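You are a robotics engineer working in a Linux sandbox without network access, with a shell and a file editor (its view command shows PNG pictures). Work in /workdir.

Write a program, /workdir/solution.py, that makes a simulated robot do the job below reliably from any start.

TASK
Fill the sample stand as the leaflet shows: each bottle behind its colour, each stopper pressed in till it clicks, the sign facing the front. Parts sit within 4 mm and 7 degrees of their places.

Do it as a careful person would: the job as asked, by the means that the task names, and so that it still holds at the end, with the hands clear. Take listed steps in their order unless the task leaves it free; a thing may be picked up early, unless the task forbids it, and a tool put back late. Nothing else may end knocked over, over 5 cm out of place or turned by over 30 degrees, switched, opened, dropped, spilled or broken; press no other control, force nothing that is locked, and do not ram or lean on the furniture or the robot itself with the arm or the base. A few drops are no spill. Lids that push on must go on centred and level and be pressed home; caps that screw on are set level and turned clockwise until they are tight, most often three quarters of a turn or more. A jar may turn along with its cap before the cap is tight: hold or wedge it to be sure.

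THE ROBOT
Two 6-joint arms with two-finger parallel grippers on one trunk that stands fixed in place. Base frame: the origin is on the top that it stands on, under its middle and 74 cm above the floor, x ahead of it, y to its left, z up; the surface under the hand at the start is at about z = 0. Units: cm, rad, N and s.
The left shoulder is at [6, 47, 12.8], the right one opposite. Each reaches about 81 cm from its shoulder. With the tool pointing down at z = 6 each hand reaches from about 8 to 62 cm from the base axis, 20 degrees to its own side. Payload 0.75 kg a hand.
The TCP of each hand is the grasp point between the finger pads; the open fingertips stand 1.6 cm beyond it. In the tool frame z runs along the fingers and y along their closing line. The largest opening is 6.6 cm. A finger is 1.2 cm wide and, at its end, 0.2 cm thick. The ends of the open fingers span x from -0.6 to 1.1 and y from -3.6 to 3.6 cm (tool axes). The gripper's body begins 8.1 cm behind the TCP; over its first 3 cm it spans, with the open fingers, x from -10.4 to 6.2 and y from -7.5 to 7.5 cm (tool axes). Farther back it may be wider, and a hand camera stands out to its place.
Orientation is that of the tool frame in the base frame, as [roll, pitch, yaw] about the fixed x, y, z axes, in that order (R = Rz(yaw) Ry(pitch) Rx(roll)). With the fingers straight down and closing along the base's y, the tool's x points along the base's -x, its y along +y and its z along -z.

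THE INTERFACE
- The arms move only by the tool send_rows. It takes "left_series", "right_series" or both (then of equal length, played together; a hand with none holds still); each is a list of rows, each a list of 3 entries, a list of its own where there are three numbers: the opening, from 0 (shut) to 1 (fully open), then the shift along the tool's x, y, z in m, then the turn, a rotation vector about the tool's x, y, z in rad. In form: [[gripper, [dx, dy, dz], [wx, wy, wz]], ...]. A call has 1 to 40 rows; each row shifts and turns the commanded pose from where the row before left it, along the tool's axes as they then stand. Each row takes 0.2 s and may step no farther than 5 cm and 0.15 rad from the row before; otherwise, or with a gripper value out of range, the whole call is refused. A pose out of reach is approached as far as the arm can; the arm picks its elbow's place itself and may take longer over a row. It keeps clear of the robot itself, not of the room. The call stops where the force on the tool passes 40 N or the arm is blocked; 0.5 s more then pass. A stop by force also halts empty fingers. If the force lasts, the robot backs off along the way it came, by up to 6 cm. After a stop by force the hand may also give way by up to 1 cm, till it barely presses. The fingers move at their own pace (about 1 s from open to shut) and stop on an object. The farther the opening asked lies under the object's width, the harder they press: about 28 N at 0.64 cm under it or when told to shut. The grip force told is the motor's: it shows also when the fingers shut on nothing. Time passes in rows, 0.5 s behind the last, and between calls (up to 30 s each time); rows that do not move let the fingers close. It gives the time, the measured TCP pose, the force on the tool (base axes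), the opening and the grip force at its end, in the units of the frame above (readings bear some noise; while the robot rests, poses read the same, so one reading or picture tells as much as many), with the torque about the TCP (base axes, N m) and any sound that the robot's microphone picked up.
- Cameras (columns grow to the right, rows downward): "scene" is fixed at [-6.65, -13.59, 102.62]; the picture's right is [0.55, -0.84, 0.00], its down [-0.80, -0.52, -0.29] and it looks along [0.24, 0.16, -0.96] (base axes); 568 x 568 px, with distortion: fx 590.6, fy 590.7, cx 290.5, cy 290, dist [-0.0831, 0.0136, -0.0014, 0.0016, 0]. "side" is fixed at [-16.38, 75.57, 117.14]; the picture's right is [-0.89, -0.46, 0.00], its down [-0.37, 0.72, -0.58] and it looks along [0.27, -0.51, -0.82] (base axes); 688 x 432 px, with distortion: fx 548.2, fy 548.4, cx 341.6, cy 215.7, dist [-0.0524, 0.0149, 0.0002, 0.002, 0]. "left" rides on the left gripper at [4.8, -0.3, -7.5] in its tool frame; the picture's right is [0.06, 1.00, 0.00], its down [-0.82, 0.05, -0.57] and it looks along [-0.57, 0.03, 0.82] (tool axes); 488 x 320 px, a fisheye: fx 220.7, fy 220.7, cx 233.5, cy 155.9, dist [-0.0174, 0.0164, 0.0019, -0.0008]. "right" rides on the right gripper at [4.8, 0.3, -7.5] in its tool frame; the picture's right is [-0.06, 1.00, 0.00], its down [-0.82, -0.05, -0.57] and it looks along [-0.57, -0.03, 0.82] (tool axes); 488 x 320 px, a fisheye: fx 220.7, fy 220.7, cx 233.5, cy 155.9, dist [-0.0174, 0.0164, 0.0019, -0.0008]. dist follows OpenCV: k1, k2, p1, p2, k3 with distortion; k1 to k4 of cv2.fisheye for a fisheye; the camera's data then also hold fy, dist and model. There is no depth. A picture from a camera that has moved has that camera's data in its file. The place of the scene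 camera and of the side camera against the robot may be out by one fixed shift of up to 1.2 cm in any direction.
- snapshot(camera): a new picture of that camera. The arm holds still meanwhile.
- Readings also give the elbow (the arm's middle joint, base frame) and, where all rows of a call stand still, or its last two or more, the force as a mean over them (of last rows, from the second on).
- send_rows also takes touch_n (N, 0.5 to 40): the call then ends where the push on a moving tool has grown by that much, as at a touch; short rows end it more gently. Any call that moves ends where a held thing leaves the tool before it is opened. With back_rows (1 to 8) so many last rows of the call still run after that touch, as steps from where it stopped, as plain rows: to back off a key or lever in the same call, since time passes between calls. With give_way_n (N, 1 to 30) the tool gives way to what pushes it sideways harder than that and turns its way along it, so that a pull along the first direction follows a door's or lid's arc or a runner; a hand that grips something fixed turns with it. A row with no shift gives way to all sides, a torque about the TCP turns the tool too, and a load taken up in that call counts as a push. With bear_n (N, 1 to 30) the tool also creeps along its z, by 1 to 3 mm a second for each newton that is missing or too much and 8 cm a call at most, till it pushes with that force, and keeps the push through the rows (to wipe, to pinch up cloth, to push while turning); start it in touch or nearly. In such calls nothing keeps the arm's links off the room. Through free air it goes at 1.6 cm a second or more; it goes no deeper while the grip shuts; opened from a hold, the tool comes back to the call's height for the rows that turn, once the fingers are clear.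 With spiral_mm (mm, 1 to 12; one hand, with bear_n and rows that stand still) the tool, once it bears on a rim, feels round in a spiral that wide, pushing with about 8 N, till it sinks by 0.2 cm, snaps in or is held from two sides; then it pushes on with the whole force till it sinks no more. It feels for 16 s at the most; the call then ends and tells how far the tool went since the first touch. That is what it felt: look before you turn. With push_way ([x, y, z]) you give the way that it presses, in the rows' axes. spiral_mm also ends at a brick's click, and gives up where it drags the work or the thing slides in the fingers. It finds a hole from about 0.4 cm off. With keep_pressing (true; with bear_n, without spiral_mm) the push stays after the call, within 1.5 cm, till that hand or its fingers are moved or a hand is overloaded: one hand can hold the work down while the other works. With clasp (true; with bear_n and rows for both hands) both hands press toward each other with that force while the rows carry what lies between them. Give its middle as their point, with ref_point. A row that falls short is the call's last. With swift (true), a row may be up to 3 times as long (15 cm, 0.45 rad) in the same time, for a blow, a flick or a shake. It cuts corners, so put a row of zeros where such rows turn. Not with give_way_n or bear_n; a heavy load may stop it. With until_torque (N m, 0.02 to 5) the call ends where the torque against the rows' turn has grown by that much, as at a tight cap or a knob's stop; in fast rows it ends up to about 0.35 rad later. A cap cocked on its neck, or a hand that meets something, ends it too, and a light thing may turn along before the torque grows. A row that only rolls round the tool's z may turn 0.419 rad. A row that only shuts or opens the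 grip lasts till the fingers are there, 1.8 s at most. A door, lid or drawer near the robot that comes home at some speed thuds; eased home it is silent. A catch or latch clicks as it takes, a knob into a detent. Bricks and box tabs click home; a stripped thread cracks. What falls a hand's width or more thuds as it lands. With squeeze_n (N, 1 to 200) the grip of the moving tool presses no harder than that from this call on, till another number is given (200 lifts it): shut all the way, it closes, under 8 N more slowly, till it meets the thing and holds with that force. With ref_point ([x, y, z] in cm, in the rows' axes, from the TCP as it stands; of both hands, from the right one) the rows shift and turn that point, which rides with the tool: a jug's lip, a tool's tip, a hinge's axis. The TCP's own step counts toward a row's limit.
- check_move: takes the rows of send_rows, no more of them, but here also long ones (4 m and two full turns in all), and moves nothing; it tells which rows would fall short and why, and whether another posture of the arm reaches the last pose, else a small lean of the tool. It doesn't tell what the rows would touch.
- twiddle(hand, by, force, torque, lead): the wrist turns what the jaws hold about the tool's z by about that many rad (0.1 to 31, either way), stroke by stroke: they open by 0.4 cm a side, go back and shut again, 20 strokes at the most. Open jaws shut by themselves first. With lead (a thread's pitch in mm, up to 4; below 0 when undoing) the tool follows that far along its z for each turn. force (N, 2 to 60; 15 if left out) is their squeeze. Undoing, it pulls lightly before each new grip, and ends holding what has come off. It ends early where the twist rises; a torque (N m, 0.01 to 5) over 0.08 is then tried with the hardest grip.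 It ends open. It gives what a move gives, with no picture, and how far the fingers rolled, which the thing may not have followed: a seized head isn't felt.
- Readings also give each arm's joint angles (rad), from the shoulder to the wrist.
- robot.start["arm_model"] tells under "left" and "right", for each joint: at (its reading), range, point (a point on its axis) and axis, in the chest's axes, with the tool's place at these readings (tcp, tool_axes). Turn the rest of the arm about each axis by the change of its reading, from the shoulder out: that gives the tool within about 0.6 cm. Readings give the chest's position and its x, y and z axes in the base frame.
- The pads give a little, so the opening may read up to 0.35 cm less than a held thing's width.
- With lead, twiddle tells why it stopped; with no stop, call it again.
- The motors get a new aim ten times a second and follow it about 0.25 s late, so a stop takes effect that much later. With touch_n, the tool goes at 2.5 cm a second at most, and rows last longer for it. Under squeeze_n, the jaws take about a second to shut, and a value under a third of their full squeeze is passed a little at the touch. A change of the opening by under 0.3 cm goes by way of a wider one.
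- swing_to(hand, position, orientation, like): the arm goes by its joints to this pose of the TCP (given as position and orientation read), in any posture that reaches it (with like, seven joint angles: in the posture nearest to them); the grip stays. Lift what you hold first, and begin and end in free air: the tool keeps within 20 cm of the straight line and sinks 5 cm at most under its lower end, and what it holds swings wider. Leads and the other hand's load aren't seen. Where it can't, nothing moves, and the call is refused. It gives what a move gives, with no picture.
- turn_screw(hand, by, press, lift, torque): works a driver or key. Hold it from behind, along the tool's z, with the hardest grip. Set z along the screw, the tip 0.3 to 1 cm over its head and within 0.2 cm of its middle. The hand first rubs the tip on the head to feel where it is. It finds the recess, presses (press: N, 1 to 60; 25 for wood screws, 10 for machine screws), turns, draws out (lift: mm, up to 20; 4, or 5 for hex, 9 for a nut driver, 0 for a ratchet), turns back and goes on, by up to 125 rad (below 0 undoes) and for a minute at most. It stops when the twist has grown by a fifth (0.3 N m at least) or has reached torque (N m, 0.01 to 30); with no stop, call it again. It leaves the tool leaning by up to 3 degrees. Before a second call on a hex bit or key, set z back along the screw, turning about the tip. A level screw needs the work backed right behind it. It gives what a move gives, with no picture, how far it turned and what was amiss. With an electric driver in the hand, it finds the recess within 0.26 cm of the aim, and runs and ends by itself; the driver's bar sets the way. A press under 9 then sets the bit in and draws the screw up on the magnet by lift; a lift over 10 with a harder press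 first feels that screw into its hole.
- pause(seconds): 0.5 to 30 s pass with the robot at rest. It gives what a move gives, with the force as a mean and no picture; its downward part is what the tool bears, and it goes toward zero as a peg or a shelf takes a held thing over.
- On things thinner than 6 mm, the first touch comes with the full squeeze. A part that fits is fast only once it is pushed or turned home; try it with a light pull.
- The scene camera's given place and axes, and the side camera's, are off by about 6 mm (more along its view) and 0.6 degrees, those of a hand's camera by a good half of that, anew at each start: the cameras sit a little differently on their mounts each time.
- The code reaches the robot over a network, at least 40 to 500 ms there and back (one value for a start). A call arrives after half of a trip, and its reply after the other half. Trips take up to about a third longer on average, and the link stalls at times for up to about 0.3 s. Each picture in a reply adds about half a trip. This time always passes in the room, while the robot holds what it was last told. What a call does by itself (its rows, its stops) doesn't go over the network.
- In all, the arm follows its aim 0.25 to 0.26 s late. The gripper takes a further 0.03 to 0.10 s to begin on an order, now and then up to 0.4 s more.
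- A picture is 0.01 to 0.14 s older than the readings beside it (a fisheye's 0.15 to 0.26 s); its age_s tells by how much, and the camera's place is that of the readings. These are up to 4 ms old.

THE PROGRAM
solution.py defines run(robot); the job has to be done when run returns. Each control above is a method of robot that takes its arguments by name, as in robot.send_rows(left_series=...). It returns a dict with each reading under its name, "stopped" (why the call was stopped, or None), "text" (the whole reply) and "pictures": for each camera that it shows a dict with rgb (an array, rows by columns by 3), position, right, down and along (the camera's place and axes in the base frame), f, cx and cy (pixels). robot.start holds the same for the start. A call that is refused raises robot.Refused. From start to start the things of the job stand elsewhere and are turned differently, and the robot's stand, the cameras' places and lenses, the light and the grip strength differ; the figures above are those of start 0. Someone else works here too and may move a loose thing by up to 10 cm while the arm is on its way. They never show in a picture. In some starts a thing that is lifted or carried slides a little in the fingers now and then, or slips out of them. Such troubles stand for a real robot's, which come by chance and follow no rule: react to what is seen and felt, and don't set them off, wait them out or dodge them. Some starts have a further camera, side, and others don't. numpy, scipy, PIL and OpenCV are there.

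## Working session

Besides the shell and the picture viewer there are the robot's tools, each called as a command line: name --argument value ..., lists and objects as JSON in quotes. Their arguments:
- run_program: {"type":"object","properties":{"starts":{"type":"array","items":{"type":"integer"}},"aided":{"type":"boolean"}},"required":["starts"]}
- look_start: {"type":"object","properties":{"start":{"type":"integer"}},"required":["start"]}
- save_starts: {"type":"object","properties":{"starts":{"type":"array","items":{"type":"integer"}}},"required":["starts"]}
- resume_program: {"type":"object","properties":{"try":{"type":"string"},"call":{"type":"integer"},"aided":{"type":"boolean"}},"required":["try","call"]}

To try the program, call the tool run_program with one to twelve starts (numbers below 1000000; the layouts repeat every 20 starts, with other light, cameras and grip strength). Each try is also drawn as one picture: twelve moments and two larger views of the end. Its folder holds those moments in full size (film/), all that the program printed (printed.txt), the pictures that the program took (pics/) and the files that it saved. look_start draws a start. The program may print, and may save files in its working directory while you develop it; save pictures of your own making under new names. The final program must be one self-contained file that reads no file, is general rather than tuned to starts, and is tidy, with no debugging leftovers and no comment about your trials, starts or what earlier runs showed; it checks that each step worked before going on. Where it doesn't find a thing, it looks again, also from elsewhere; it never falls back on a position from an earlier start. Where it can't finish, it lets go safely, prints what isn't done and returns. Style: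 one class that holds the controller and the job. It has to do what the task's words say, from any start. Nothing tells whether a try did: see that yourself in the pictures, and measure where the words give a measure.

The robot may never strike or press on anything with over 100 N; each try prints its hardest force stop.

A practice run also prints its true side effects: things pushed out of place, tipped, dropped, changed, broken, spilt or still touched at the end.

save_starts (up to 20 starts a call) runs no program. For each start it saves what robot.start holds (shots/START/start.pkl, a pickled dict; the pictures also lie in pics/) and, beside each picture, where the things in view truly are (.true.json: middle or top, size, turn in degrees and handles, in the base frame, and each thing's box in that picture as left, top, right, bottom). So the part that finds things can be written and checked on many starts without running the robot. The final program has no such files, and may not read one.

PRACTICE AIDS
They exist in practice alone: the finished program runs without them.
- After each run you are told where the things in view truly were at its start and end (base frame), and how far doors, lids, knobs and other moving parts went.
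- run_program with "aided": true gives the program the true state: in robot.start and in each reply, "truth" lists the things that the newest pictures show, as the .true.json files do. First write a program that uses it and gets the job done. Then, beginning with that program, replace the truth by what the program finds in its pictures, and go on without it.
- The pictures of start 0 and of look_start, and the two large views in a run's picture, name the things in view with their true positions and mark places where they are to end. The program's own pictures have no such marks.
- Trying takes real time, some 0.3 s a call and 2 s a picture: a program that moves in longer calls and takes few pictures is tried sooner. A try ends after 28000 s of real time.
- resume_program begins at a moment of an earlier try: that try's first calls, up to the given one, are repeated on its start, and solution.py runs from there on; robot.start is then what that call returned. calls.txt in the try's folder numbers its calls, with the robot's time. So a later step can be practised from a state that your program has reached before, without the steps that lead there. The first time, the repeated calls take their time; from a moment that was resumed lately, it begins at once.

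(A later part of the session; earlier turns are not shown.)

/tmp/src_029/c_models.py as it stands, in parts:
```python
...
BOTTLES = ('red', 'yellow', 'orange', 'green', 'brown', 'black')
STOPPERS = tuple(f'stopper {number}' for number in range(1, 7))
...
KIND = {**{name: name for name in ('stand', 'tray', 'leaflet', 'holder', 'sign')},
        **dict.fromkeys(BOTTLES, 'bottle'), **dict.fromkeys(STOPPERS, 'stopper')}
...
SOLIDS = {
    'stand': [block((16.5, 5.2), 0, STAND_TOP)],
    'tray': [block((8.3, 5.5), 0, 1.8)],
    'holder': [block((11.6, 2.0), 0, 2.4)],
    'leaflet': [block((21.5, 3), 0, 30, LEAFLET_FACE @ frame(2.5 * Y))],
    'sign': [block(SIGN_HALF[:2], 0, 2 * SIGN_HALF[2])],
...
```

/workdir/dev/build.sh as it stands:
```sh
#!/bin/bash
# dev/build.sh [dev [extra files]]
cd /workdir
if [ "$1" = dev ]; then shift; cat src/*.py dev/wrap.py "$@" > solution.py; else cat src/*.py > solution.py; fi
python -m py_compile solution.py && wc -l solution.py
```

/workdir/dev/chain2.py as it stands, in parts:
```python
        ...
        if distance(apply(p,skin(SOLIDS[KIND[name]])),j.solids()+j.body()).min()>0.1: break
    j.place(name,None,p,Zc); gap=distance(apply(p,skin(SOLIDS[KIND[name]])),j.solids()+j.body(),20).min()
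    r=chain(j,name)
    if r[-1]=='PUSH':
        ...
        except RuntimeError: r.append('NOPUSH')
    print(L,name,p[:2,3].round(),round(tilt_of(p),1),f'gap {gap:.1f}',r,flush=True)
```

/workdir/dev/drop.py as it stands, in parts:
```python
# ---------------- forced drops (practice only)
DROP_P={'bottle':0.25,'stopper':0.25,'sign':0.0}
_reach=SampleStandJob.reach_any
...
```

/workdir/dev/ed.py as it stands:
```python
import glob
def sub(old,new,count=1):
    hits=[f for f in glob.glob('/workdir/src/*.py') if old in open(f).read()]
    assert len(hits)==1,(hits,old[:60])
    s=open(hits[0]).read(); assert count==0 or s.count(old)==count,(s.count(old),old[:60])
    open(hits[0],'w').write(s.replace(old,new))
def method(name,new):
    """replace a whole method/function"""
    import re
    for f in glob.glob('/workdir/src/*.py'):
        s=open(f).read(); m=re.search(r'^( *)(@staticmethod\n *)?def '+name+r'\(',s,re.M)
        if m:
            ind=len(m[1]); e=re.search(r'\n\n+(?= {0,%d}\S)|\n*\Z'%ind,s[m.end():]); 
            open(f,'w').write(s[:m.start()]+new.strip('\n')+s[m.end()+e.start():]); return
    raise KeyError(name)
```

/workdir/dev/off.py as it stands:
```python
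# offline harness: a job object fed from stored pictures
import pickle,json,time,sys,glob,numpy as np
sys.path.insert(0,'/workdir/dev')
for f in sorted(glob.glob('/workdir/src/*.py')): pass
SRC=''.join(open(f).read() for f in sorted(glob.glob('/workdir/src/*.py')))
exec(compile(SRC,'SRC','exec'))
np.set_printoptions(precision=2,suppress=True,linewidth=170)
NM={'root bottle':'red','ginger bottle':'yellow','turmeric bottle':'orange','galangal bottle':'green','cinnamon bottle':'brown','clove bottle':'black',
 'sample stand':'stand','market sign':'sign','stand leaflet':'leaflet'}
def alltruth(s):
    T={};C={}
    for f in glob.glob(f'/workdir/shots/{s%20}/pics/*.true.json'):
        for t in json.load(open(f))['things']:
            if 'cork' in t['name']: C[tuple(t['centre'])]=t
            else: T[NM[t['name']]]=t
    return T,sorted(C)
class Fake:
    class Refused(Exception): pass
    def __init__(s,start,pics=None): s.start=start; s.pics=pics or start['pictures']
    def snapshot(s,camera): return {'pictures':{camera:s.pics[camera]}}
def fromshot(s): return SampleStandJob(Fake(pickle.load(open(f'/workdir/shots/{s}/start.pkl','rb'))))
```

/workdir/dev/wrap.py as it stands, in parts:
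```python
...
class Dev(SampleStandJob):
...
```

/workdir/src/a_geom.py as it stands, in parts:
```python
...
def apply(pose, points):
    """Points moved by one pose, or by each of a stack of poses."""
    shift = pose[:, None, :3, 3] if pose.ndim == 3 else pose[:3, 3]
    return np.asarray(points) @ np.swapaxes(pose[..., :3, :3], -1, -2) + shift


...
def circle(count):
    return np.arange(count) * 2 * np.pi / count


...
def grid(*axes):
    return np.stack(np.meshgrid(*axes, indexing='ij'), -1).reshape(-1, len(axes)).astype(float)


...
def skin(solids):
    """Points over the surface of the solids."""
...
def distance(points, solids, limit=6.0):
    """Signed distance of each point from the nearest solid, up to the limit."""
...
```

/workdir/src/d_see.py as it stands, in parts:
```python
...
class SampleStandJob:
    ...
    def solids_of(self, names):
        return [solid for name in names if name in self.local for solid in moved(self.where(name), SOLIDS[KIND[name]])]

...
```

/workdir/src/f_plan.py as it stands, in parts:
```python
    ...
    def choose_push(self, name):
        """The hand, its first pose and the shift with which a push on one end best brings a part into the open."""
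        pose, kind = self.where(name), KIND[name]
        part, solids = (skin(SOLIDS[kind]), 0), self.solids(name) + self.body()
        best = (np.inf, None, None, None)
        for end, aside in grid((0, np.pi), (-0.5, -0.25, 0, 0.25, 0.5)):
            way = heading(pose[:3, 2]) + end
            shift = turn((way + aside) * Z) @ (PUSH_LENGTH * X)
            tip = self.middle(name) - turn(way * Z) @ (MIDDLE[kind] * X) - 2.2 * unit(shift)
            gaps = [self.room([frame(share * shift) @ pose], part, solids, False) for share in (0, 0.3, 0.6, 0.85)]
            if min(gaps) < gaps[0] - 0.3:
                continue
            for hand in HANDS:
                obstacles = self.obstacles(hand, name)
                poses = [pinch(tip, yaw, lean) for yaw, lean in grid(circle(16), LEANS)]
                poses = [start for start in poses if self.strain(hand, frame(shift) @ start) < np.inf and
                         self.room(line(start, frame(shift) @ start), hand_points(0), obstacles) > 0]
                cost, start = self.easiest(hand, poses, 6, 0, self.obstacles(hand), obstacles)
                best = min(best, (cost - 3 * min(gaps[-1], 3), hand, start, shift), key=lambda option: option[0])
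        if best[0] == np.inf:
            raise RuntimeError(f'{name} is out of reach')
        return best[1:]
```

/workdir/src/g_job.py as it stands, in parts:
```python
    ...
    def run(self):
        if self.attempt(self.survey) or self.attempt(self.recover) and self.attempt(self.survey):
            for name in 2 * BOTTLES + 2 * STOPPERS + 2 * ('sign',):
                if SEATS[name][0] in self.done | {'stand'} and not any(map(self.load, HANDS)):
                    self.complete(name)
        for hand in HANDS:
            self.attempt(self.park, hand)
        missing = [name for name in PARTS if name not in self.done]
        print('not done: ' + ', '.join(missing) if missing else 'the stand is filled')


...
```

```bash
cd /workdir; cat > /tmp/e.py <<'E'
exec(open('/workdir/dev/ed.py').read())
sub("for end, aside in grid((0, np.pi), (-0.5, -0.25, 0, 0.25, 0.5)):","for end, aside in grid(circle(2 if kind == 'bottle' else 4), (-0.5, -0.25, 0, 0.25, 0.5)):")
sub("with which a push on one end best brings","with which a push, on a bottle's end, best brings")
E
python /tmp/e.py; dev/build.sh; sed -i 's/gap=distance(apply(p,skin(SOLIDS\[KIND\[name\]\])),j.solids()+j.body(),20).min()/gap=distance(apply(p,skin(SOLIDS[KIND[name]])),j.solids(name)+j.body(),20).min()/; s/    r=chain(j,name)/    if len(ARG)>3 and j.choose_grip(name)[0]: continue\n    r=chain(j,name)+[[(n,round(distance(apply(p,skin(SOLIDS[KIND[name]])),j.solids_of([n]),20).min(),1)) for n in j.local if n in KIND and n!=name and distance(apply(p,skin(SOLIDS[KIND[name]])),j.solids_of([n]),20).min()<4]][:0]/' dev/chain2.py
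python - <<'E'
s=open('/workdir/dev/chain2.py').read()
s=s.replace("f'gap {gap:.1f}',r,flush=True)","f'gap {gap:.1f}',r,[(n,float(round(distance(apply(p,skin(SOLIDS[KIND[name]])),j.solids_of([n]),20).min(),1))) for n in j.local if n in KIND and n!=name and distance(apply(p,skin(SOLIDS[KIND[name]])),j.solids_of([n]),20).min()<5],flush=True)")
open('/workdir/dev/chain2.py','w').write(s)
E
(python dev/chain2.py 1 45 p > /tmp/c1.txt 2>&1 &  python dev/chain2.py 2 45 p > /tmp/c2.txt 2>&1; wait); cat /tmp/c1.txt /tmp/c2.txt | cut -c1-210; sed -n 1,45p src/c_models.py
```

```text
1891 solution.py
9 stopper 1 [ 37. -38.] 1.6 gap 0.2 ['PUSH', 'right'] [('sign', 4.8), ('tray', 0.2), ('stopper 3', 1.7), ('holder', 3.2)]
14 stopper 3 [ 41. -15.] 1.6 gap 0.2 ['PUSH', 'right'] [('tray', 0.2), ('stopper 5', 1.7), ('holder', 3.4)]
9 stopper 3 [ 51. -29.] 1.0 gap 2.8 ['PUSH', 'NOPUSH'] [('leaflet', 2.8), ('holder', 4.2)]
2 stopper 3 [ 33. -20.] 1.0 gap 1.2 ['PUSH', 'right'] [('tray', 1.2), ('stopper 5', 2.7), ('stopper 6', 4.5)]
12 stopper 1 [ 33. -16.] 1.6 gap 0.7 ['PUSH', 'right'] [('tray', 0.7), ('stopper 5', 3.8), ('stopper 6', 2.3)]
16 yellow [19. 44.] 1.6 gap 0.6 ['PUSH', 'left'] [('green', 3.7)]
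15 stopper 4 [50.  1.] 1.6 gap 2.2 ['PUSH', 'NOPUSH'] [('leaflet', 2.2), ('holder', 3.3)]
4 stopper 6 [ 34. -18.] 1.0 gap 0.8 ['PUSH', 'right'] [('stand', 0.8), ('red', 3.7)]
13 stopper 2 [36.  1.] 1.6 gap 3.3 ['PUSH', 'right'] [('stand', 3.3), ('leaflet', 3.8)]
1 stopper 4 [ 44. -13.] 1.0 gap 1.7 ['PUSH', 'NOPUSH'] [('sign', 3.6), ('holder', 1.7)]
19 stopper 4 [35. -8.] 3.1 gap 0.6 ['PUSH', 'NOPUSH'] [('stand', 4.8), ('leaflet', 0.6)]
1 red [39. 34.] 1.6 gap 1.1 ['PUSH', 'NOPUSH'] [('brown', 1.1), ('black', 1.2), ('leaflet', 3.1)]
19 brown [34. -5.] 1.6 gap 0.4 ['PUSH', 'right'] [('stand', 3.1), ('leaflet', 0.4)]
7 stopper 5 [43. -4.] 1.0 gap 0.2 ['PUSH', 'NOPUSH'] [('sign', 1.9), ('holder', 0.2)]
16 stopper 3 [ 34. -23.] 3.1 gap 0.1 ['PUSH', 'NOPUSH'] [('stand', 4.3), ('sign', 1.7), ('tray', 3.8), ('holder', 0.1)]
3 stopper 3 [ 43. -14.] 3.1 gap 2.5 ['PUSH', 'NOPUSH'] [('stand', 2.5), ('red', 4.4)]
3 red [37. 28.] 1.6 gap 0.2 ['PUSH', 'left'] [('orange', 0.2), ('brown', 3.4)]
13 green [19.  1.] 1.6 gap 1.7 ['PUSH', 'left'] [('stand', 1.7), ('orange', 4.7), ('brown', 4.7)]
6 orange [38. 18.] 1.6 gap 0.6 ['PUSH', 'left'] [('stand', 0.6)]
14 stopper 3 [47. -3.] 1.0 gap 4.3 ['PUSH', 'NOPUSH'] [('holder', 4.3)]
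18 stopper 1 [ 36. -17.] 1.0 gap 0.9 ['PUSH', 'right'] [('sign', 2.5), ('tray', 2.6), ('stopper 5', 5.0), ('holder', 0.9)]
13 stopper 2 [ 22. -26.] 1.0 gap 0.7 ['PUSH', 'right'] [('tray', 0.7), ('stopper 5', 4.4), ('stopper 6', 2.1)]
# ------------------------------------------------------------------ the things
# Each thing's frame lies under its middle, z up; the front of the stand and the sign is toward -y.

BOTTLES = ('red', 'yellow', 'orange', 'green', 'brown', 'black')
STOPPERS = tuple(f'stopper {number}' for number in range(1, 7))
PARTS = BOTTLES + STOPPERS + ('sign',)
KIND = {**{name: name for name in ('stand', 'tray', 'leaflet', 'holder', 'sign')},
        **dict.fromkeys(BOTTLES, 'bottle'), **dict.fromkeys(STOPPERS, 'stopper')}
ROUND = ('bottle', 'stopper')

STAND_TOP, STAND_HALF = 4.0, (16.38, 5.12)
HOLES = np.c_[5.2 * (np.arange(6) - 2.5), np.full(6, -0.6), np.zeros(6)]
HOLE_FLOOR, HOLE_RADIUS, PATCH_Y, PATCH_HALF = 1.4, 1.91, -3.85, (2.0, 0.85)
SLOT_FLOOR, SLOT_Y, SLOT_HALF = 2.05, 3.61, (10.06, 0.435)
SIGN_HALF = np.array([10.0, 0.4, 7.25])
TRAY_SEATS = grid([-5.5, 0, 5.5], [-2.8, 2.8], [0.7])
STOPPER_SEAT = 7.1                  # above the foot of its bottle
LEAFLET_FACE = frame(-9.65 * Y, turn(-0.468 * X))
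SOLIDS = {
    'stand': [block((16.5, 5.2), 0, STAND_TOP)],
    'tray': [block((8.3, 5.5), 0, 1.8)],
    'holder': [block((11.6, 2.0), 0, 2.4)],
    'leaflet': [block((21.5, 3), 0, 30, LEAFLET_FACE @ frame(2.5 * Y))],
    'sign': [block(SIGN_HALF[:2], 0, 2 * SIGN_HALF[2])],
    'bottle': [post(1.7, 0, 6.7), post(1.25, 6.7, 8.2)],
    'stopper': [post(0.9, 0, 1.1), post(1.35, 1.1, 2.6)]}
CORE = {'stand': (0, 2.2, STAND_TOP), 'tray': (0, 0, 1.8), 'leaflet': (0, -4, 11), 'sign': (0, 0, 14),
        'bottle': (0, 0, 5.5), 'stopper': (0, 0, 2.3)}
RESTS = {**dict.fromkeys(('stand', 'leaflet'), [flat(0, 0, yaw) for yaw in circle(64)]),
         **dict.fromkeys(('tray', 'sign'), [flat(0, 0, yaw) for yaw in circle(48)[:24]]),
         **dict.fromkeys(ROUND, [np.eye(4)])}
RESTS['sign'] = [raised(pose, 0.45) for pose in RESTS['sign']]
FALLEN = {kind: [flat(0, 0, yaw) @ grounded(turn(tilt * Y), SOLIDS[kind])
                 for tilt in tilts for yaw in circle(24 if 0 < tilt < 3 else 1)]
          for kind, tilts in (('bottle', (0, np.pi, np.pi / 2)), ('stopper', (0, np.pi, np.pi / 2, 1.03)))}
SUPPORTS = {'tray': ('tray', 1.4), 'stand': ('wood', STAND_TOP)}       # colour and height
LEAST_EDGES = {'stand': 32, 'sign': 25, 'bottle': 20, 'stopper': 12}
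LEAST_SHARE = {'stand': 0.5, 'sign': 0.4, 'bottle': 0.42, 'stopper': 0.5}
SURE_SHARE = 0.55                   # of the edges of a thing that is found anew
FINGER_LINES = np.array([[(0.628, 0, 1.481), (-0.112, 0, 1.488)],
                         [(-0.112, 0, 1.488), (-2.704, 0.726, -5.7)],
                         [(0.858, 0.121, 1.6), (1.697, 1.973, -2.6)]])
GLASS = np.array([0.3, 0.5, 0.8])   # the step of colour into glass
FROM_CORK, FROM_PURPLE = (-0.5, 0.5, 0.7), (-0.35, 0.9, 0.05)
```

```bash
cd /workdir; cat > /tmp/e.py <<'E'
exec(open('/workdir/dev/ed.py').read())
sub("for name in 2 * BOTTLES + 2 * STOPPERS + 2 * ('sign',):","for name in 2 * BOTTLES + 2 * STOPPERS + 2 * ('sign', *STOPPERS):")
E
python /tmp/e.py; dev/build.sh; (timeout 570 python dev/mock.py 0,1,2,3,4,5,6,7,8,9 > /tmp/m1.txt 2>&1 & timeout 570 python dev/mock.py 10,11,12,13,14,15,16,17,18,19 > /tmp/m2.txt 2>&1; wait); cat /tmp/m1.txt /tmp/m2.txt | cut -c1-200
```

```text
1891 solution.py
0 the stand is filled
   troubles 0 t 560 cpu 35 {} []
1 the stand is filled
   troubles 0 t 563 cpu 45 {} []
2 the stand is filled
   troubles 0 t 544 cpu 50 {} []
3 the stand is filled
   troubles 0 t 508 cpu 37 {} []
4 the stand is filled
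   troubles 0 t 559 cpu 40 {} []
5 the stand is filled
   troubles 0 t 570 cpu 63 {} []
6 the stand is filled
   troubles 0 t 568 cpu 44 {} []
7 the stand is filled
   troubles 0 t 675 cpu 60 {} []
8 the stand is filled
   troubles 0 t 570 cpu 50 {} []
9 the stand is filled
   troubles 0 t 614 cpu 45 {} []
10 the stand is filled
   troubles 0 t 711 cpu 65 {} []
11 the stand is filled
   troubles 0 t 502 cpu 37 {} []
12 the stand is filled
   troubles 0 t 646 cpu 83 {} []
13 the stand is filled
   troubles 0 t 587 cpu 49 {} []
14 the stand is filled
   troubles 0 t 612 cpu 45 {} []
15 the stand is filled
   troubles 0 t 725 cpu 66 {} []
16 the stand is filled
   troubles 0 t 578 cpu 47 {} []
17 the stand is filled
   troubles 0 t 652 cpu 42 {} []
18 the stand is filled
   troubles 0 t 607 cpu 57 {} []
19 the stand is filled
   troubles 0 t 548 cpu 45 {} []
```

```bash
cd /workdir; sed -i "s/DROP_P={'bottle':0.25,'stopper':0.25,'sign':0.0}/DROP_P={'bottle':0.22,'stopper':0.1,'sign':0.0}/" dev/drop.py; cat >> dev/drop.py <<'E'
_attempt=Dev.attempt
def _attempt2(s,step,*a):
    if s.reply['t']>2300: raise SystemError('time cap')
    return _attempt(s,step,*a)
Dev.attempt=_attempt2
E
dev/build.sh dev dev/drop.py; cp -r src /tmp/src_031
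```

```text
2012 solution.py
```

run_program --starts '[320,321,322,323,324,325,326,327]' --aided true

```text
start 320: the program ran to its end; ended at 854 s after 420 calls; force stops 0; side effects: none; picture: runs/031_start320/film.png
truly, at the start (base frame, cm): sample stand middle [22.5, 5.5, 2.0], turned -115.0 degrees; root bottle middle [38.9, 39.2, 4.1], turned 3.0 degrees; ginger bottle middle [24.3, 48.9, 4.1], turned 22.0 degrees; turmeric bottle middle [28.4, 29.1, 4.1], turned -13.0 degrees; galangal bottle middle [3.0, 29.1, 4.1], turned -30.0 degrees; cinnamon bottle middle [12.3, 27.1, 4.1], turned -13.0 degrees; clove bottle middle [36.7, 32.4, 4.1], turned 65.0 degrees; market sign middle [32.0, -27.0, 7.7], turned -90.0 degrees; cork stopper middle [15.2, -21.5, 2.0], turned -90.0 degrees; cork stopper middle [20.8, -21.5, 2.0], turned -90.0 degrees; cork stopper middle [15.2, -27.0, 2.0], turned -90.0 degrees; cork stopper middle [20.8, -27.0, 2.0], turned -90.0 degrees; cork stopper middle [15.2, -32.5, 2.0], turned -90.0 degrees; cork stopper middle [20.8, -32.5, 2.0], turned -90.0 degrees; stand leaflet middle [52.1, 3.3, 13.3], turned -88.0 degrees
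truly, at the end (base frame, cm): sample stand middle [22.4, 5.7, 2.0], turned -115.0 degrees; root bottle middle [27.4, 17.7, 5.5], turned -82.0 degrees; ginger bottle middle [25.2, 13.0, 5.5], turned -78.0 degrees; turmeric bottle middle [23.0, 8.4, 5.5], turned -68.0 degrees; galangal bottle middle [20.7, 3.5, 5.5], turned -25.0 degrees; cinnamon bottle middle [18.5, -1.0, 5.5], turned -38.0 degrees; clove bottle middle [16.5, -5.8, 5.5], turned -19.0 degrees; market sign middle [25.7, 4.2, 9.3], turned -115.0 degrees; cork stopper middle [16.5, -5.8, 9.8], turned -85.0 degrees; cork stopper middle [18.5, -1.0, 9.8], turned -86.0 degrees; cork stopper middle [20.7, 3.5, 9.8], turned -85.0 degrees; cork stopper middle [23.0, 8.4, 9.8], turned -86.0 degrees; cork stopper middle [25.2, 13.0, 9.8], turned 3.0 degrees; cork stopper middle [27.4, 17.7, 9.8], turned -93.0 degrees
the stand is filled
troubles 0 pics 88 calls 421 real 1122 cpu 73

start 321: the program ran to its end; ended at 911 s after 422 calls; force stops 0; side effects: none; picture: runs/031_start321/film.png
truly, at the start (base frame, cm): sample stand middle [29.7, 1.1, 2.0], turned -96.0 degrees; root bottle middle [38.4, 45.9, 4.1], turned -26.0 degrees; ginger bottle middle [23.7, 48.6, 4.1], turned -9.0 degrees; turmeric bottle middle [28.4, 23.4, 4.1], turned -7.0 degrees; galangal bottle middle [14.6, 34.5, 4.1], turned -17.0 degrees; cinnamon bottle middle [35.0, 26.8, 4.1], turned -34.0 degrees; clove bottle middle [31.6, 35.0, 4.1], turned 45.0 degrees; market sign middle [42.0, -27.0, 7.7], turned -90.0 degrees; cork stopper middle [25.2, -21.5, 2.0], turned -90.0 degrees; cork stopper middle [30.8, -21.5, 2.0], turned -90.0 degrees; cork stopper middle [25.2, -27.0, 2.0], turned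 -90.0 degrees; cork stopper middle [30.8, -27.0, 2.0], turned -90.0 degrees; cork stopper middle [25.2, -32.5, 2.0], turned -90.0 degrees; cork stopper middle [30.8, -32.5, 2.0], turned -90.0 degrees; stand leaflet middle [51.4, 19.5, 13.3], turned -96.0 degrees
truly, at the end (base frame, cm): sample stand middle [29.6, 1.4, 2.0], turned -97.0 degrees; root bottle middle [30.5, 14.4, 5.5], turned -92.0 degrees; ginger bottle middle [29.9, 9.3, 5.5], turned -91.0 degrees; turmeric bottle middle [29.3, 4.1, 5.5], turned -74.0 degrees; galangal bottle middle [28.8, -1.1, 5.5], turned 112.0 degrees; cinnamon bottle middle [28.0, -6.2, 5.5], turned -91.0 degrees; clove bottle middle [27.6, -11.4, 5.5], turned 106.0 degrees; market sign middle [33.4, 1.1, 9.3], turned -97.0 degrees; cork stopper middle [27.6, -11.4, 9.8], turned -81.0 degrees; cork stopper middle [28.0, -6.2, 9.8], turned -112.0 degrees; cork stopper middle [28.8, -1.1, 9.8], turned -66.0 degrees; cork stopper middle [29.3, 4.1, 9.8], turned -66.0 degrees; cork stopper middle [29.9, 9.3, 9.8], turned -83.0 degrees; cork stopper middle [30.5, 14.4, 9.8], turned -122.0 degrees
the stand is filled
troubles 1 pics 87 calls 423 real 1172 cpu 81

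start 322: the program ran to its end; ended at 1895 s after 795 calls; force stops 0; side effects: none; picture: runs/031_start322/film.png
truly, at the start (base frame, cm): sample stand middle [28.9, 1.0, 2.0], turned -5.0 degrees; root bottle middle [27.6, 46.4, 4.1], turned 3.0 degrees; ginger bottle middle [28.9, 39.0, 4.1], turned 9.0 degrees; turmeric bottle middle [29.0, 12.4, 4.1], turned 34.0 degrees; galangal bottle middle [21.3, 25.2, 4.1], turned -13.0 degrees; cinnamon bottle middle [41.3, 16.6, 4.1], turned -168.0 degrees; clove bottle middle [48.0, 34.2, 4.1], turned -9.0 degrees; market sign middle [47.0, -32.0, 7.7], turned -90.0 degrees; cork stopper middle [30.2, -26.5, 2.0], turned -90.0 degrees; cork stopper middle [35.8, -26.5, 2.0], turned -90.0 degrees; cork stopper middle [30.2, -32.0, 2.0], turned -90.0 degrees; cork stopper middle [35.8, -32.0, 2.0], turned -90.0 degrees; cork stopper middle [30.2, -37.5, 2.0], turned -90.0 degrees; cork stopper middle [35.8, -37.5, 2.0], turned -90.0 degrees; stand leaflet middle [64.3, -2.9, 13.3], turned -86.0 degrees
truly, at the end (base frame, cm): sample stand middle [29.0, 1.0, 2.0], turned -5.0 degrees; root bottle middle [16.0, 1.5, 5.5], turned -31.0 degrees; ginger bottle middle [21.1, 1.0, 5.5], turned 39.0 degrees; turmeric bottle middle [26.3, 0.5, 5.5], turned 74.0 degrees; galangal bottle middle [31.6, 0.2, 5.5], turned 27.0 degrees; cinnamon bottle middle [36.7, -0.3, 5.5], turned -127.0 degrees; clove bottle middle [41.9, -0.7, 5.5], turned -13.0 degrees; market sign middle [29.1, 4.5, 9.3], turned -5.0 degrees; cork stopper middle [41.9, -0.7, 9.8], turned -78.0 degrees; cork stopper middle [36.7, -0.3, 9.8], turned -79.0 degrees; cork stopper middle [31.6, 0.2, 9.8], turned -94.0 degrees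; cork stopper middle [26.3, 0.5, 9.8], turned -109.0 degrees; cork stopper middle [11.8, -13.1, 1.3], turned -127.0 degrees; cork stopper middle [16.0, 1.5, 9.8], turned -109.0 degrees
not done: stopper 2
troubles 30 pics 193 calls 796 real 2406 cpu 230

start 323: the program ran to its end; ended at 1314 s after 513 calls; force stops 0; side effects: none; picture: runs/031_start323/film.png
truly, at the start (base frame, cm): sample stand middle [30.7, 2.4, 2.0], turned 130.0 degrees; root bottle middle [38.9, 45.1, 4.1], turned -3.0 degrees; ginger bottle middle [26.1, 38.0, 4.1], turned -34.0 degrees; turmeric bottle middle [42.7, 27.5, 4.1], turned 0.0 degrees; galangal bottle middle [33.1, 38.1, 4.1], turned -22.0 degrees; cinnamon bottle middle [31.0, 26.4, 4.1], turned -19.0 degrees; clove bottle middle [40.2, 36.9, 4.1], turned 7.0 degrees; market sign middle [47.0, -32.0, 7.7], turned -90.0 degrees; cork stopper middle [30.2, -26.5, 2.0], turned -90.0 degrees; cork stopper middle [35.8, -26.5, 2.0], turned -90.0 degrees; cork stopper middle [30.2, -32.0, 2.0], turned -90.0 degrees; cork stopper middle [35.8, -32.0, 2.0], turned -90.0 degrees; cork stopper middle [30.2, -37.5, 2.0], turned -90.0 degrees; cork stopper middle [35.8, -37.5, 2.0], turned -90.0 degrees; stand leaflet middle [58.7, 14.5, 13.3], turned -96.0 degrees
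truly, at the end (base frame, cm): sample stand middle [30.7, 2.4, 2.0], turned 130.0 degrees; root bottle middle [39.6, -7.3, 5.5], turned -23.0 degrees; ginger bottle middle [36.2, -3.2, 5.5], turned -70.0 degrees; turmeric bottle middle [32.9, 0.8, 5.5], turned 7.0 degrees; galangal bottle middle [29.4, 4.7, 5.5], turned -106.0 degrees; cinnamon bottle middle [26.2, 8.8, 5.5], turned -39.0 degrees; clove bottle middle [22.9, 12.8, 5.5], turned -100.0 degrees; market sign middle [28.0, 0.0, 9.3], turned 130.0 degrees; cork stopper middle [22.9, 12.8, 9.8], turned 9.0 degrees; cork stopper middle [26.3, 8.8, 9.8], turned -20.0 degrees; cork stopper middle [29.4, 4.7, 9.8], turned 33.0 degrees; cork stopper middle [32.9, 0.8, 9.8], turned -5.0 degrees; cork stopper middle [36.2, -3.2, 9.8], turned -5.0 degrees; cork stopper middle [39.6, -7.3, 9.8], turned -81.0 degrees
the stand is filled
troubles 4 pics 144 calls 514 real 1588 cpu 156

start 324: the program ran to its end; ended at 2960 s after 1165 calls; force stops 0; side effects: none; picture: runs/031_start324/film.png
truly, at the start (base frame, cm): sample stand middle [37.1, -1.3, 2.0], turned 48.0 degrees; root bottle middle [44.2, 41.0, 4.1], turned -178.0 degrees; ginger bottle middle [23.2, 39.5, 4.1], turned -7.0 degrees; turmeric bottle middle [49.5, 23.7, 4.1], turned -13.0 degrees; galangal bottle middle [17.4, 30.2, 4.1], turned -6.0 degrees; cinnamon bottle middle [29.5, 19.6, 4.1], turned 28.0 degrees; clove bottle middle [43.4, 34.7, 4.1], turned 32.0 degrees; market sign middle [47.0, -32.0, 7.7], turned -90.0 degrees; cork stopper middle [30.2, -26.5, 2.0], turned -90.0 degrees; cork stopper middle [35.8, -26.5, 2.0], turned -90.0 degrees; cork stopper middle [30.2, -32.0, 2.0], turned -90.0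 degrees; cork stopper middle [35.8, -32.0, 2.0], turned -90.0 degrees; cork stopper middle [30.2, -37.5, 2.0], turned -90.0 degrees; cork stopper middle [35.8, -37.5, 2.0], turned -90.0 degrees; stand leaflet middle [64.4, 6.7, 13.3], turned -93.0 degrees
truly, at the end (base frame, cm): sample stand middle [37.1, -1.4, 2.0], turned 48.0 degrees; root bottle middle [28.8, -11.4, 5.5], turned 156.0 degrees; ginger bottle middle [32.4, -7.7, 5.5], turned -4.0 degrees; turmeric bottle middle [35.9, -3.8, 5.5], turned -55.0 degrees; galangal bottle middle [39.3, 0.2, 5.5], turned -34.0 degrees; cinnamon bottle middle [42.9, 3.9, 5.5], turned 16.0 degrees; clove bottle middle [46.3, 8.0, 5.5], turned -37.0 degrees; market sign middle [47.0, -32.0, 7.7], turned -90.0 degrees; cork stopper middle [30.2, -26.5, 2.0], turned -90.0 degrees; cork stopper middle [35.8, -26.5, 2.0], turned -90.0 degrees; cork stopper middle [30.2, -32.0, 2.0], turned -90.0 degrees; cork stopper middle [35.8, -32.0, 2.0], turned -90.0 degrees; cork stopper middle [30.2, -37.5, 2.0], turned -90.0 degrees; cork stopper middle [30.6, -13.9, 5.3], turned -109.0 degrees; stand leaflet middle [64.4, 6.7, 13.3], turned -93.0 degrees
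e "solution.py", line 1883, in run
    self.complete(name)
    ~~~~~~~~~~~~~^^^^^^
  File "solution.py", line 1857, in complete
    troubled = not self.attempt(self.recover)
                   ~~~~~~~~~~~~^^^^^^^^^^^^^^
  File "solution.py", line 2010, in _attempt2
    if s.reply['t']>2300: raise SystemError('time cap')
                          ^^^^^^^^^^^^^^^^^^^^^^^^^^^^^
SystemError: time cap

troubles 4 pics 494 calls 1166 real 3326 cpu 453

start 325: the program ran to its end; ended at 1207 s after 574 calls; force stops 0; side effects: none; picture: runs/031_start325/film.png
truly, at the start (base frame, cm): sample stand middle [28.6, 6.7, 2.0], turned -4.0 degrees; root bottle middle [40.0, 55.5, 4.1], turned 34.0 degrees; ginger bottle middle [28.9, 53.3, 4.1], turned -16.0 degrees; turmeric bottle middle [36.9, 28.5, 4.1], turned -28.0 degrees; galangal bottle middle [20.3, 41.3, 4.1], turned 31.0 degrees; cinnamon bottle middle [19.7, 28.6, 4.1], turned -6.0 degrees; clove bottle middle [52.5, 36.3, 4.1], turned 13.0 degrees; market sign middle [47.0, -22.0, 7.7], turned -90.0 degrees; cork stopper middle [30.2, -16.5, 2.0], turned -90.0 degrees; cork stopper middle [35.8, -16.5, 2.0], turned -90.0 degrees; cork stopper middle [30.2, -22.0, 2.0], turned -90.0 degrees; cork stopper middle [35.8, -22.0, 2.0], turned -90.0 degrees; cork stopper middle [30.2, -27.5, 2.0], turned -90.0 degrees; cork stopper middle [35.8, -27.5, 2.0], turned -90.0 degrees; stand leaflet middle [64.6, 5.5, 13.3], turned -86.0 degrees
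truly, at the end (base frame, cm): sample stand middle [28.6, 6.7, 2.0], turned -4.0 degrees; root bottle middle [15.6, 6.9, 5.5], turned -64.0 degrees; ginger bottle middle [20.9, 6.6, 5.5], turned -64.0 degrees; turmeric bottle middle [26.1, 6.4, 5.5], turned -12.0 degrees; galangal bottle middle [31.3, 5.9, 5.5], turned 13.0 degrees; cinnamon bottle middle [36.4, 5.6, 5.5], turned 34.0 degrees; clove bottle middle [41.6, 5.1, 5.5], turned -15.0 degrees; market sign middle [28.8, 10.3, 9.3], turned -4.0 degrees; cork stopper middle [41.6, 5.1, 9.8], turned -19.0 degrees; cork stopper middle [36.4, 5.6, 9.8], turned -140.0 degrees; cork stopper middle [31.3, 5.9, 9.8], turned -109.0 degrees; cork stopper middle [26.1, 6.4, 9.8], turned -108.0 degrees; cork stopper middle [20.9, 6.6, 9.8], turned -109.0 degrees; cork stopper middle [15.6, 6.9, 9.8], turned -33.0 degrees
the stand is filled
troubles 3 pics 138 calls 575 real 1538 cpu 140

start 326: the program ran to its end; ended at 1125 s after 501 calls; force stops 0; side effects: none; picture: runs/031_start326/film.png
truly, at the start (base frame, cm): sample stand middle [33.4, 2.4, 2.0], turned 48.0 degrees; root bottle middle [49.1, 42.9, 4.1], turned 80.0 degrees; ginger bottle middle [21.5, 41.5, 4.1], turned 3.0 degrees; turmeric bottle middle [40.4, 28.1, 4.1], turned 40.0 degrees; galangal bottle middle [24.5, 32.3, 4.1], turned -108.0 degrees; cinnamon bottle middle [33.9, 26.8, 4.1], turned -46.0 degrees; clove bottle middle [38.0, 35.7, 4.1], turned 175.0 degrees; market sign middle [47.0, -32.0, 7.7], turned -90.0 degrees; cork stopper middle [30.2, -26.5, 2.0], turned -90.0 degrees; cork stopper middle [35.8, -26.5, 2.0], turned -90.0 degrees; cork stopper middle [30.2, -32.0, 2.0], turned -90.0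 degrees; cork stopper middle [35.8, -32.0, 2.0], turned -90.0 degrees; cork stopper middle [30.2, -37.5, 2.0], turned -90.0 degrees; cork stopper middle [35.8, -37.5, 2.0], turned -90.0 degrees; stand leaflet middle [64.1, 1.8, 13.3], turned -86.0 degrees
truly, at the end (base frame, cm): sample stand middle [33.3, 2.4, 2.0], turned 48.0 degrees; root bottle middle [25.1, -7.7, 5.5], turned 8.0 degrees; ginger bottle middle [28.5, -3.9, 5.5], turned 126.0 degrees; turmeric bottle middle [32.1, 0.2, 5.5], turned -111.0 degrees; galangal bottle middle [35.6, 3.9, 5.5], turned -27.0 degrees; cinnamon bottle middle [39.0, 7.8, 5.5], turned -120.0 degrees; clove bottle middle [42.6, 11.6, 5.5], turned 89.0 degrees; market sign middle [30.7, 4.8, 9.3], turned 48.0 degrees; cork stopper middle [42.6, 11.6, 9.8], turned -125.0 degrees; cork stopper middle [39.0, 7.8, 9.8], turned -105.0 degrees; cork stopper middle [35.6, 3.9, 9.8], turned -42.0 degrees; cork stopper middle [32.1, 0.2, 9.8], turned -87.0 degrees; cork stopper middle [28.5, -3.9, 9.8], turned -41.0 degrees; cork stopper middle [25.1, -7.7, 9.8], turned -102.0 degrees
the stand is filled
troubles 1 pics 115 calls 502 real 1478 cpu 97

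start 327: the program ran to its end; ended at 1034 s after 502 calls; force stops 0; side effects: none; picture: runs/031_start327/film.png
truly, at the start (base frame, cm): sample stand middle [27.3, 13.9, 2.0], turned -86.0 degrees; root bottle middle [41.3, 53.4, 4.1], turned 3.0 degrees; ginger bottle middle [15.8, 58.1, 4.1], turned -10.0 degrees; turmeric bottle middle [34.3, 38.7, 4.1], turned 0.0 degrees; galangal bottle middle [20.1, 35.3, 4.1], turned -19.0 degrees; cinnamon bottle middle [23.1, 44.0, 4.1], turned 2.0 degrees; clove bottle middle [30.8, 45.1, 4.1], turned -157.0 degrees; market sign middle [42.0, -17.0, 7.7], turned -90.0 degrees; cork stopper middle [25.2, -11.5, 2.0], turned -90.0 degrees; cork stopper middle [30.8, -11.5, 2.0], turned -90.0 degrees; cork stopper middle [25.2, -17.0, 2.0], turned -90.0 degrees; cork stopper middle [30.8, -17.0, 2.0], turned -90.0 degrees; cork stopper middle [25.2, -22.5, 2.0], turned -90.0 degrees; cork stopper middle [30.8, -22.5, 2.0], turned -90.0 degrees; stand leaflet middle [53.9, 24.4, 13.3], turned -100.0 degrees
truly, at the end (base frame, cm): sample stand middle [27.3, 13.9, 2.0], turned -86.0 degrees; root bottle middle [25.9, 26.8, 5.5], turned -52.0 degrees; ginger bottle middle [26.2, 21.7, 5.5], turned -111.0 degrees; turmeric bottle middle [26.5, 16.5, 5.5], turned -56.0 degrees; galangal bottle middle [26.9, 11.3, 5.5], turned -60.0 degrees; cinnamon bottle middle [27.3, 6.1, 5.5], turned -69.0 degrees; clove bottle middle [27.7, 0.9, 5.5], turned 133.0 degrees; market sign middle [31.1, 14.2, 9.3], turned -86.0 degrees; cork stopper middle [27.7, 0.9, 9.8], turned -87.0 degrees; cork stopper middle [27.3, 6.1, 9.8], turned -71.0 degrees; cork stopper middle [26.9, 11.3, 9.8], turned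 -55.0 degrees; cork stopper middle [26.5, 16.5, 9.8], turned 167.0 degrees; cork stopper middle [26.2, 21.7, 9.8], turned -11.0 degrees; cork stopper middle [25.9, 26.8, 9.8], turned -13.0 degrees
the stand is filled
troubles 1 pics 114 calls 503 real 1310 cpu 120
```

```bash
cd /workdir; for s in 321 322 323 325 326 327; do echo == $s; grep "FORCED\|TROUBLE\|SET_DOWN\|DISLODGE" runs/031_start$s/out.txt | cut -c1-130 | head -24; done
```

```text
== 321
[83] TROUBLE yellow has slipped out of the fingers
[207] SET_DOWN left black t=419.4
[251] SET_DOWN right stopper 1 t=530.1
== 322
[211] FORCED DROP stopper 2 at [31.82 -31.55 16.99]
[211] TROUBLE stopper 2 has slipped out of the fingers
[292] TROUBLE stopper 2 does not go in
[326] TROUBLE stopper 2 does not go in
[363] TROUBLE stopper 2 does not go in
[365] SET_DOWN right stopper 2 t=897.9
[380] TROUBLE stopper 2 is not under the fingers
[390] TROUBLE stopper 2 was not gripped
[401] TROUBLE stopper 2 is not under the fingers
[497] TROUBLE stopper 2 is not under the fingers
[506] TROUBLE stopper 2 is not under the fingers
[515] TROUBLE stopper 2 is not under the fingers
[526] TROUBLE stopper 2 was not gripped
[534] TROUBLE stopper 2 is not under the fingers
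[542] TROUBLE stopper 2 is not under the fingers
[588] TROUBLE stopper 2 does not go in
[588] SET_DOWN right stopper 2 t=1377.4
[605] TROUBLE sign has slipped out of the fingers
[606] TROUBLE the left arm was stopped: stopped in row 2 (right hand): the held thing left the tool; the commanded pose is now the
[668] TROUBLE stopper 2 is not under the fingers
[676] TROUBLE stopper 2 is not under the fingers
[685] TROUBLE stopper 2 is not under the fingers
[697] TROUBLE stopper 2 was not gripped
[705] TROUBLE stopper 2 is not under the fingers
== 323
[83] FORCED DROP orange at [39.84 13.95 20.38]
[83] TROUBLE orange has slipped out of the fingers
[105] SET_DOWN left orange t=284.2
[157] FORCED DROP green at [33.34 12.35 20.1]
[157] TROUBLE green has slipped out of the fingers
[177] SET_DOWN left green t=478.9
[246] FORCED DROP black at [37.67 28.72 20.21]
[246] TROUBLE black has slipped out of the fingers
[382] FORCED DROP stopper 4 at [33.86 -15.83 16.96]
[382] TROUBLE stopper 4 has slipped out of the fingers
== 325
[204] FORCED DROP black at [47.08 13.32 20.39]
[204] TROUBLE black has slipped out of the fingers
[224] SET_DOWN left black t=400.6
[250] SET_DOWN right black t=470.2
[251] TROUBLE black has slipped out of the fingers
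[252] TROUBLE the left arm was stopped: stopped in row 2 (right hand): the held thing left the tool; the commanded pose is now the
[314] SET_DOWN right black t=654.6
== 326
[144] FORCED DROP green at [29.76 21.98 20.28]
[144] TROUBLE green has slipped out of the fingers
[402] SET_DOWN right stopper 6 t=884.8
== 327
[213] SET_DOWN right stopper 1 t=397.2
[263] SET_DOWN right stopper 2 t=507.6
[306] SET_DOWN right stopper 3 t=608.1
[307] FORCED DROP stopper 3 at [30.14 -15.8 18.61]
[307] TROUBLE stopper 3 has slipped out of the fingers
[318] DISLODGE stopper 3 t=643.4
[345] SET_DOWN right stopper 3 t=715.8
```

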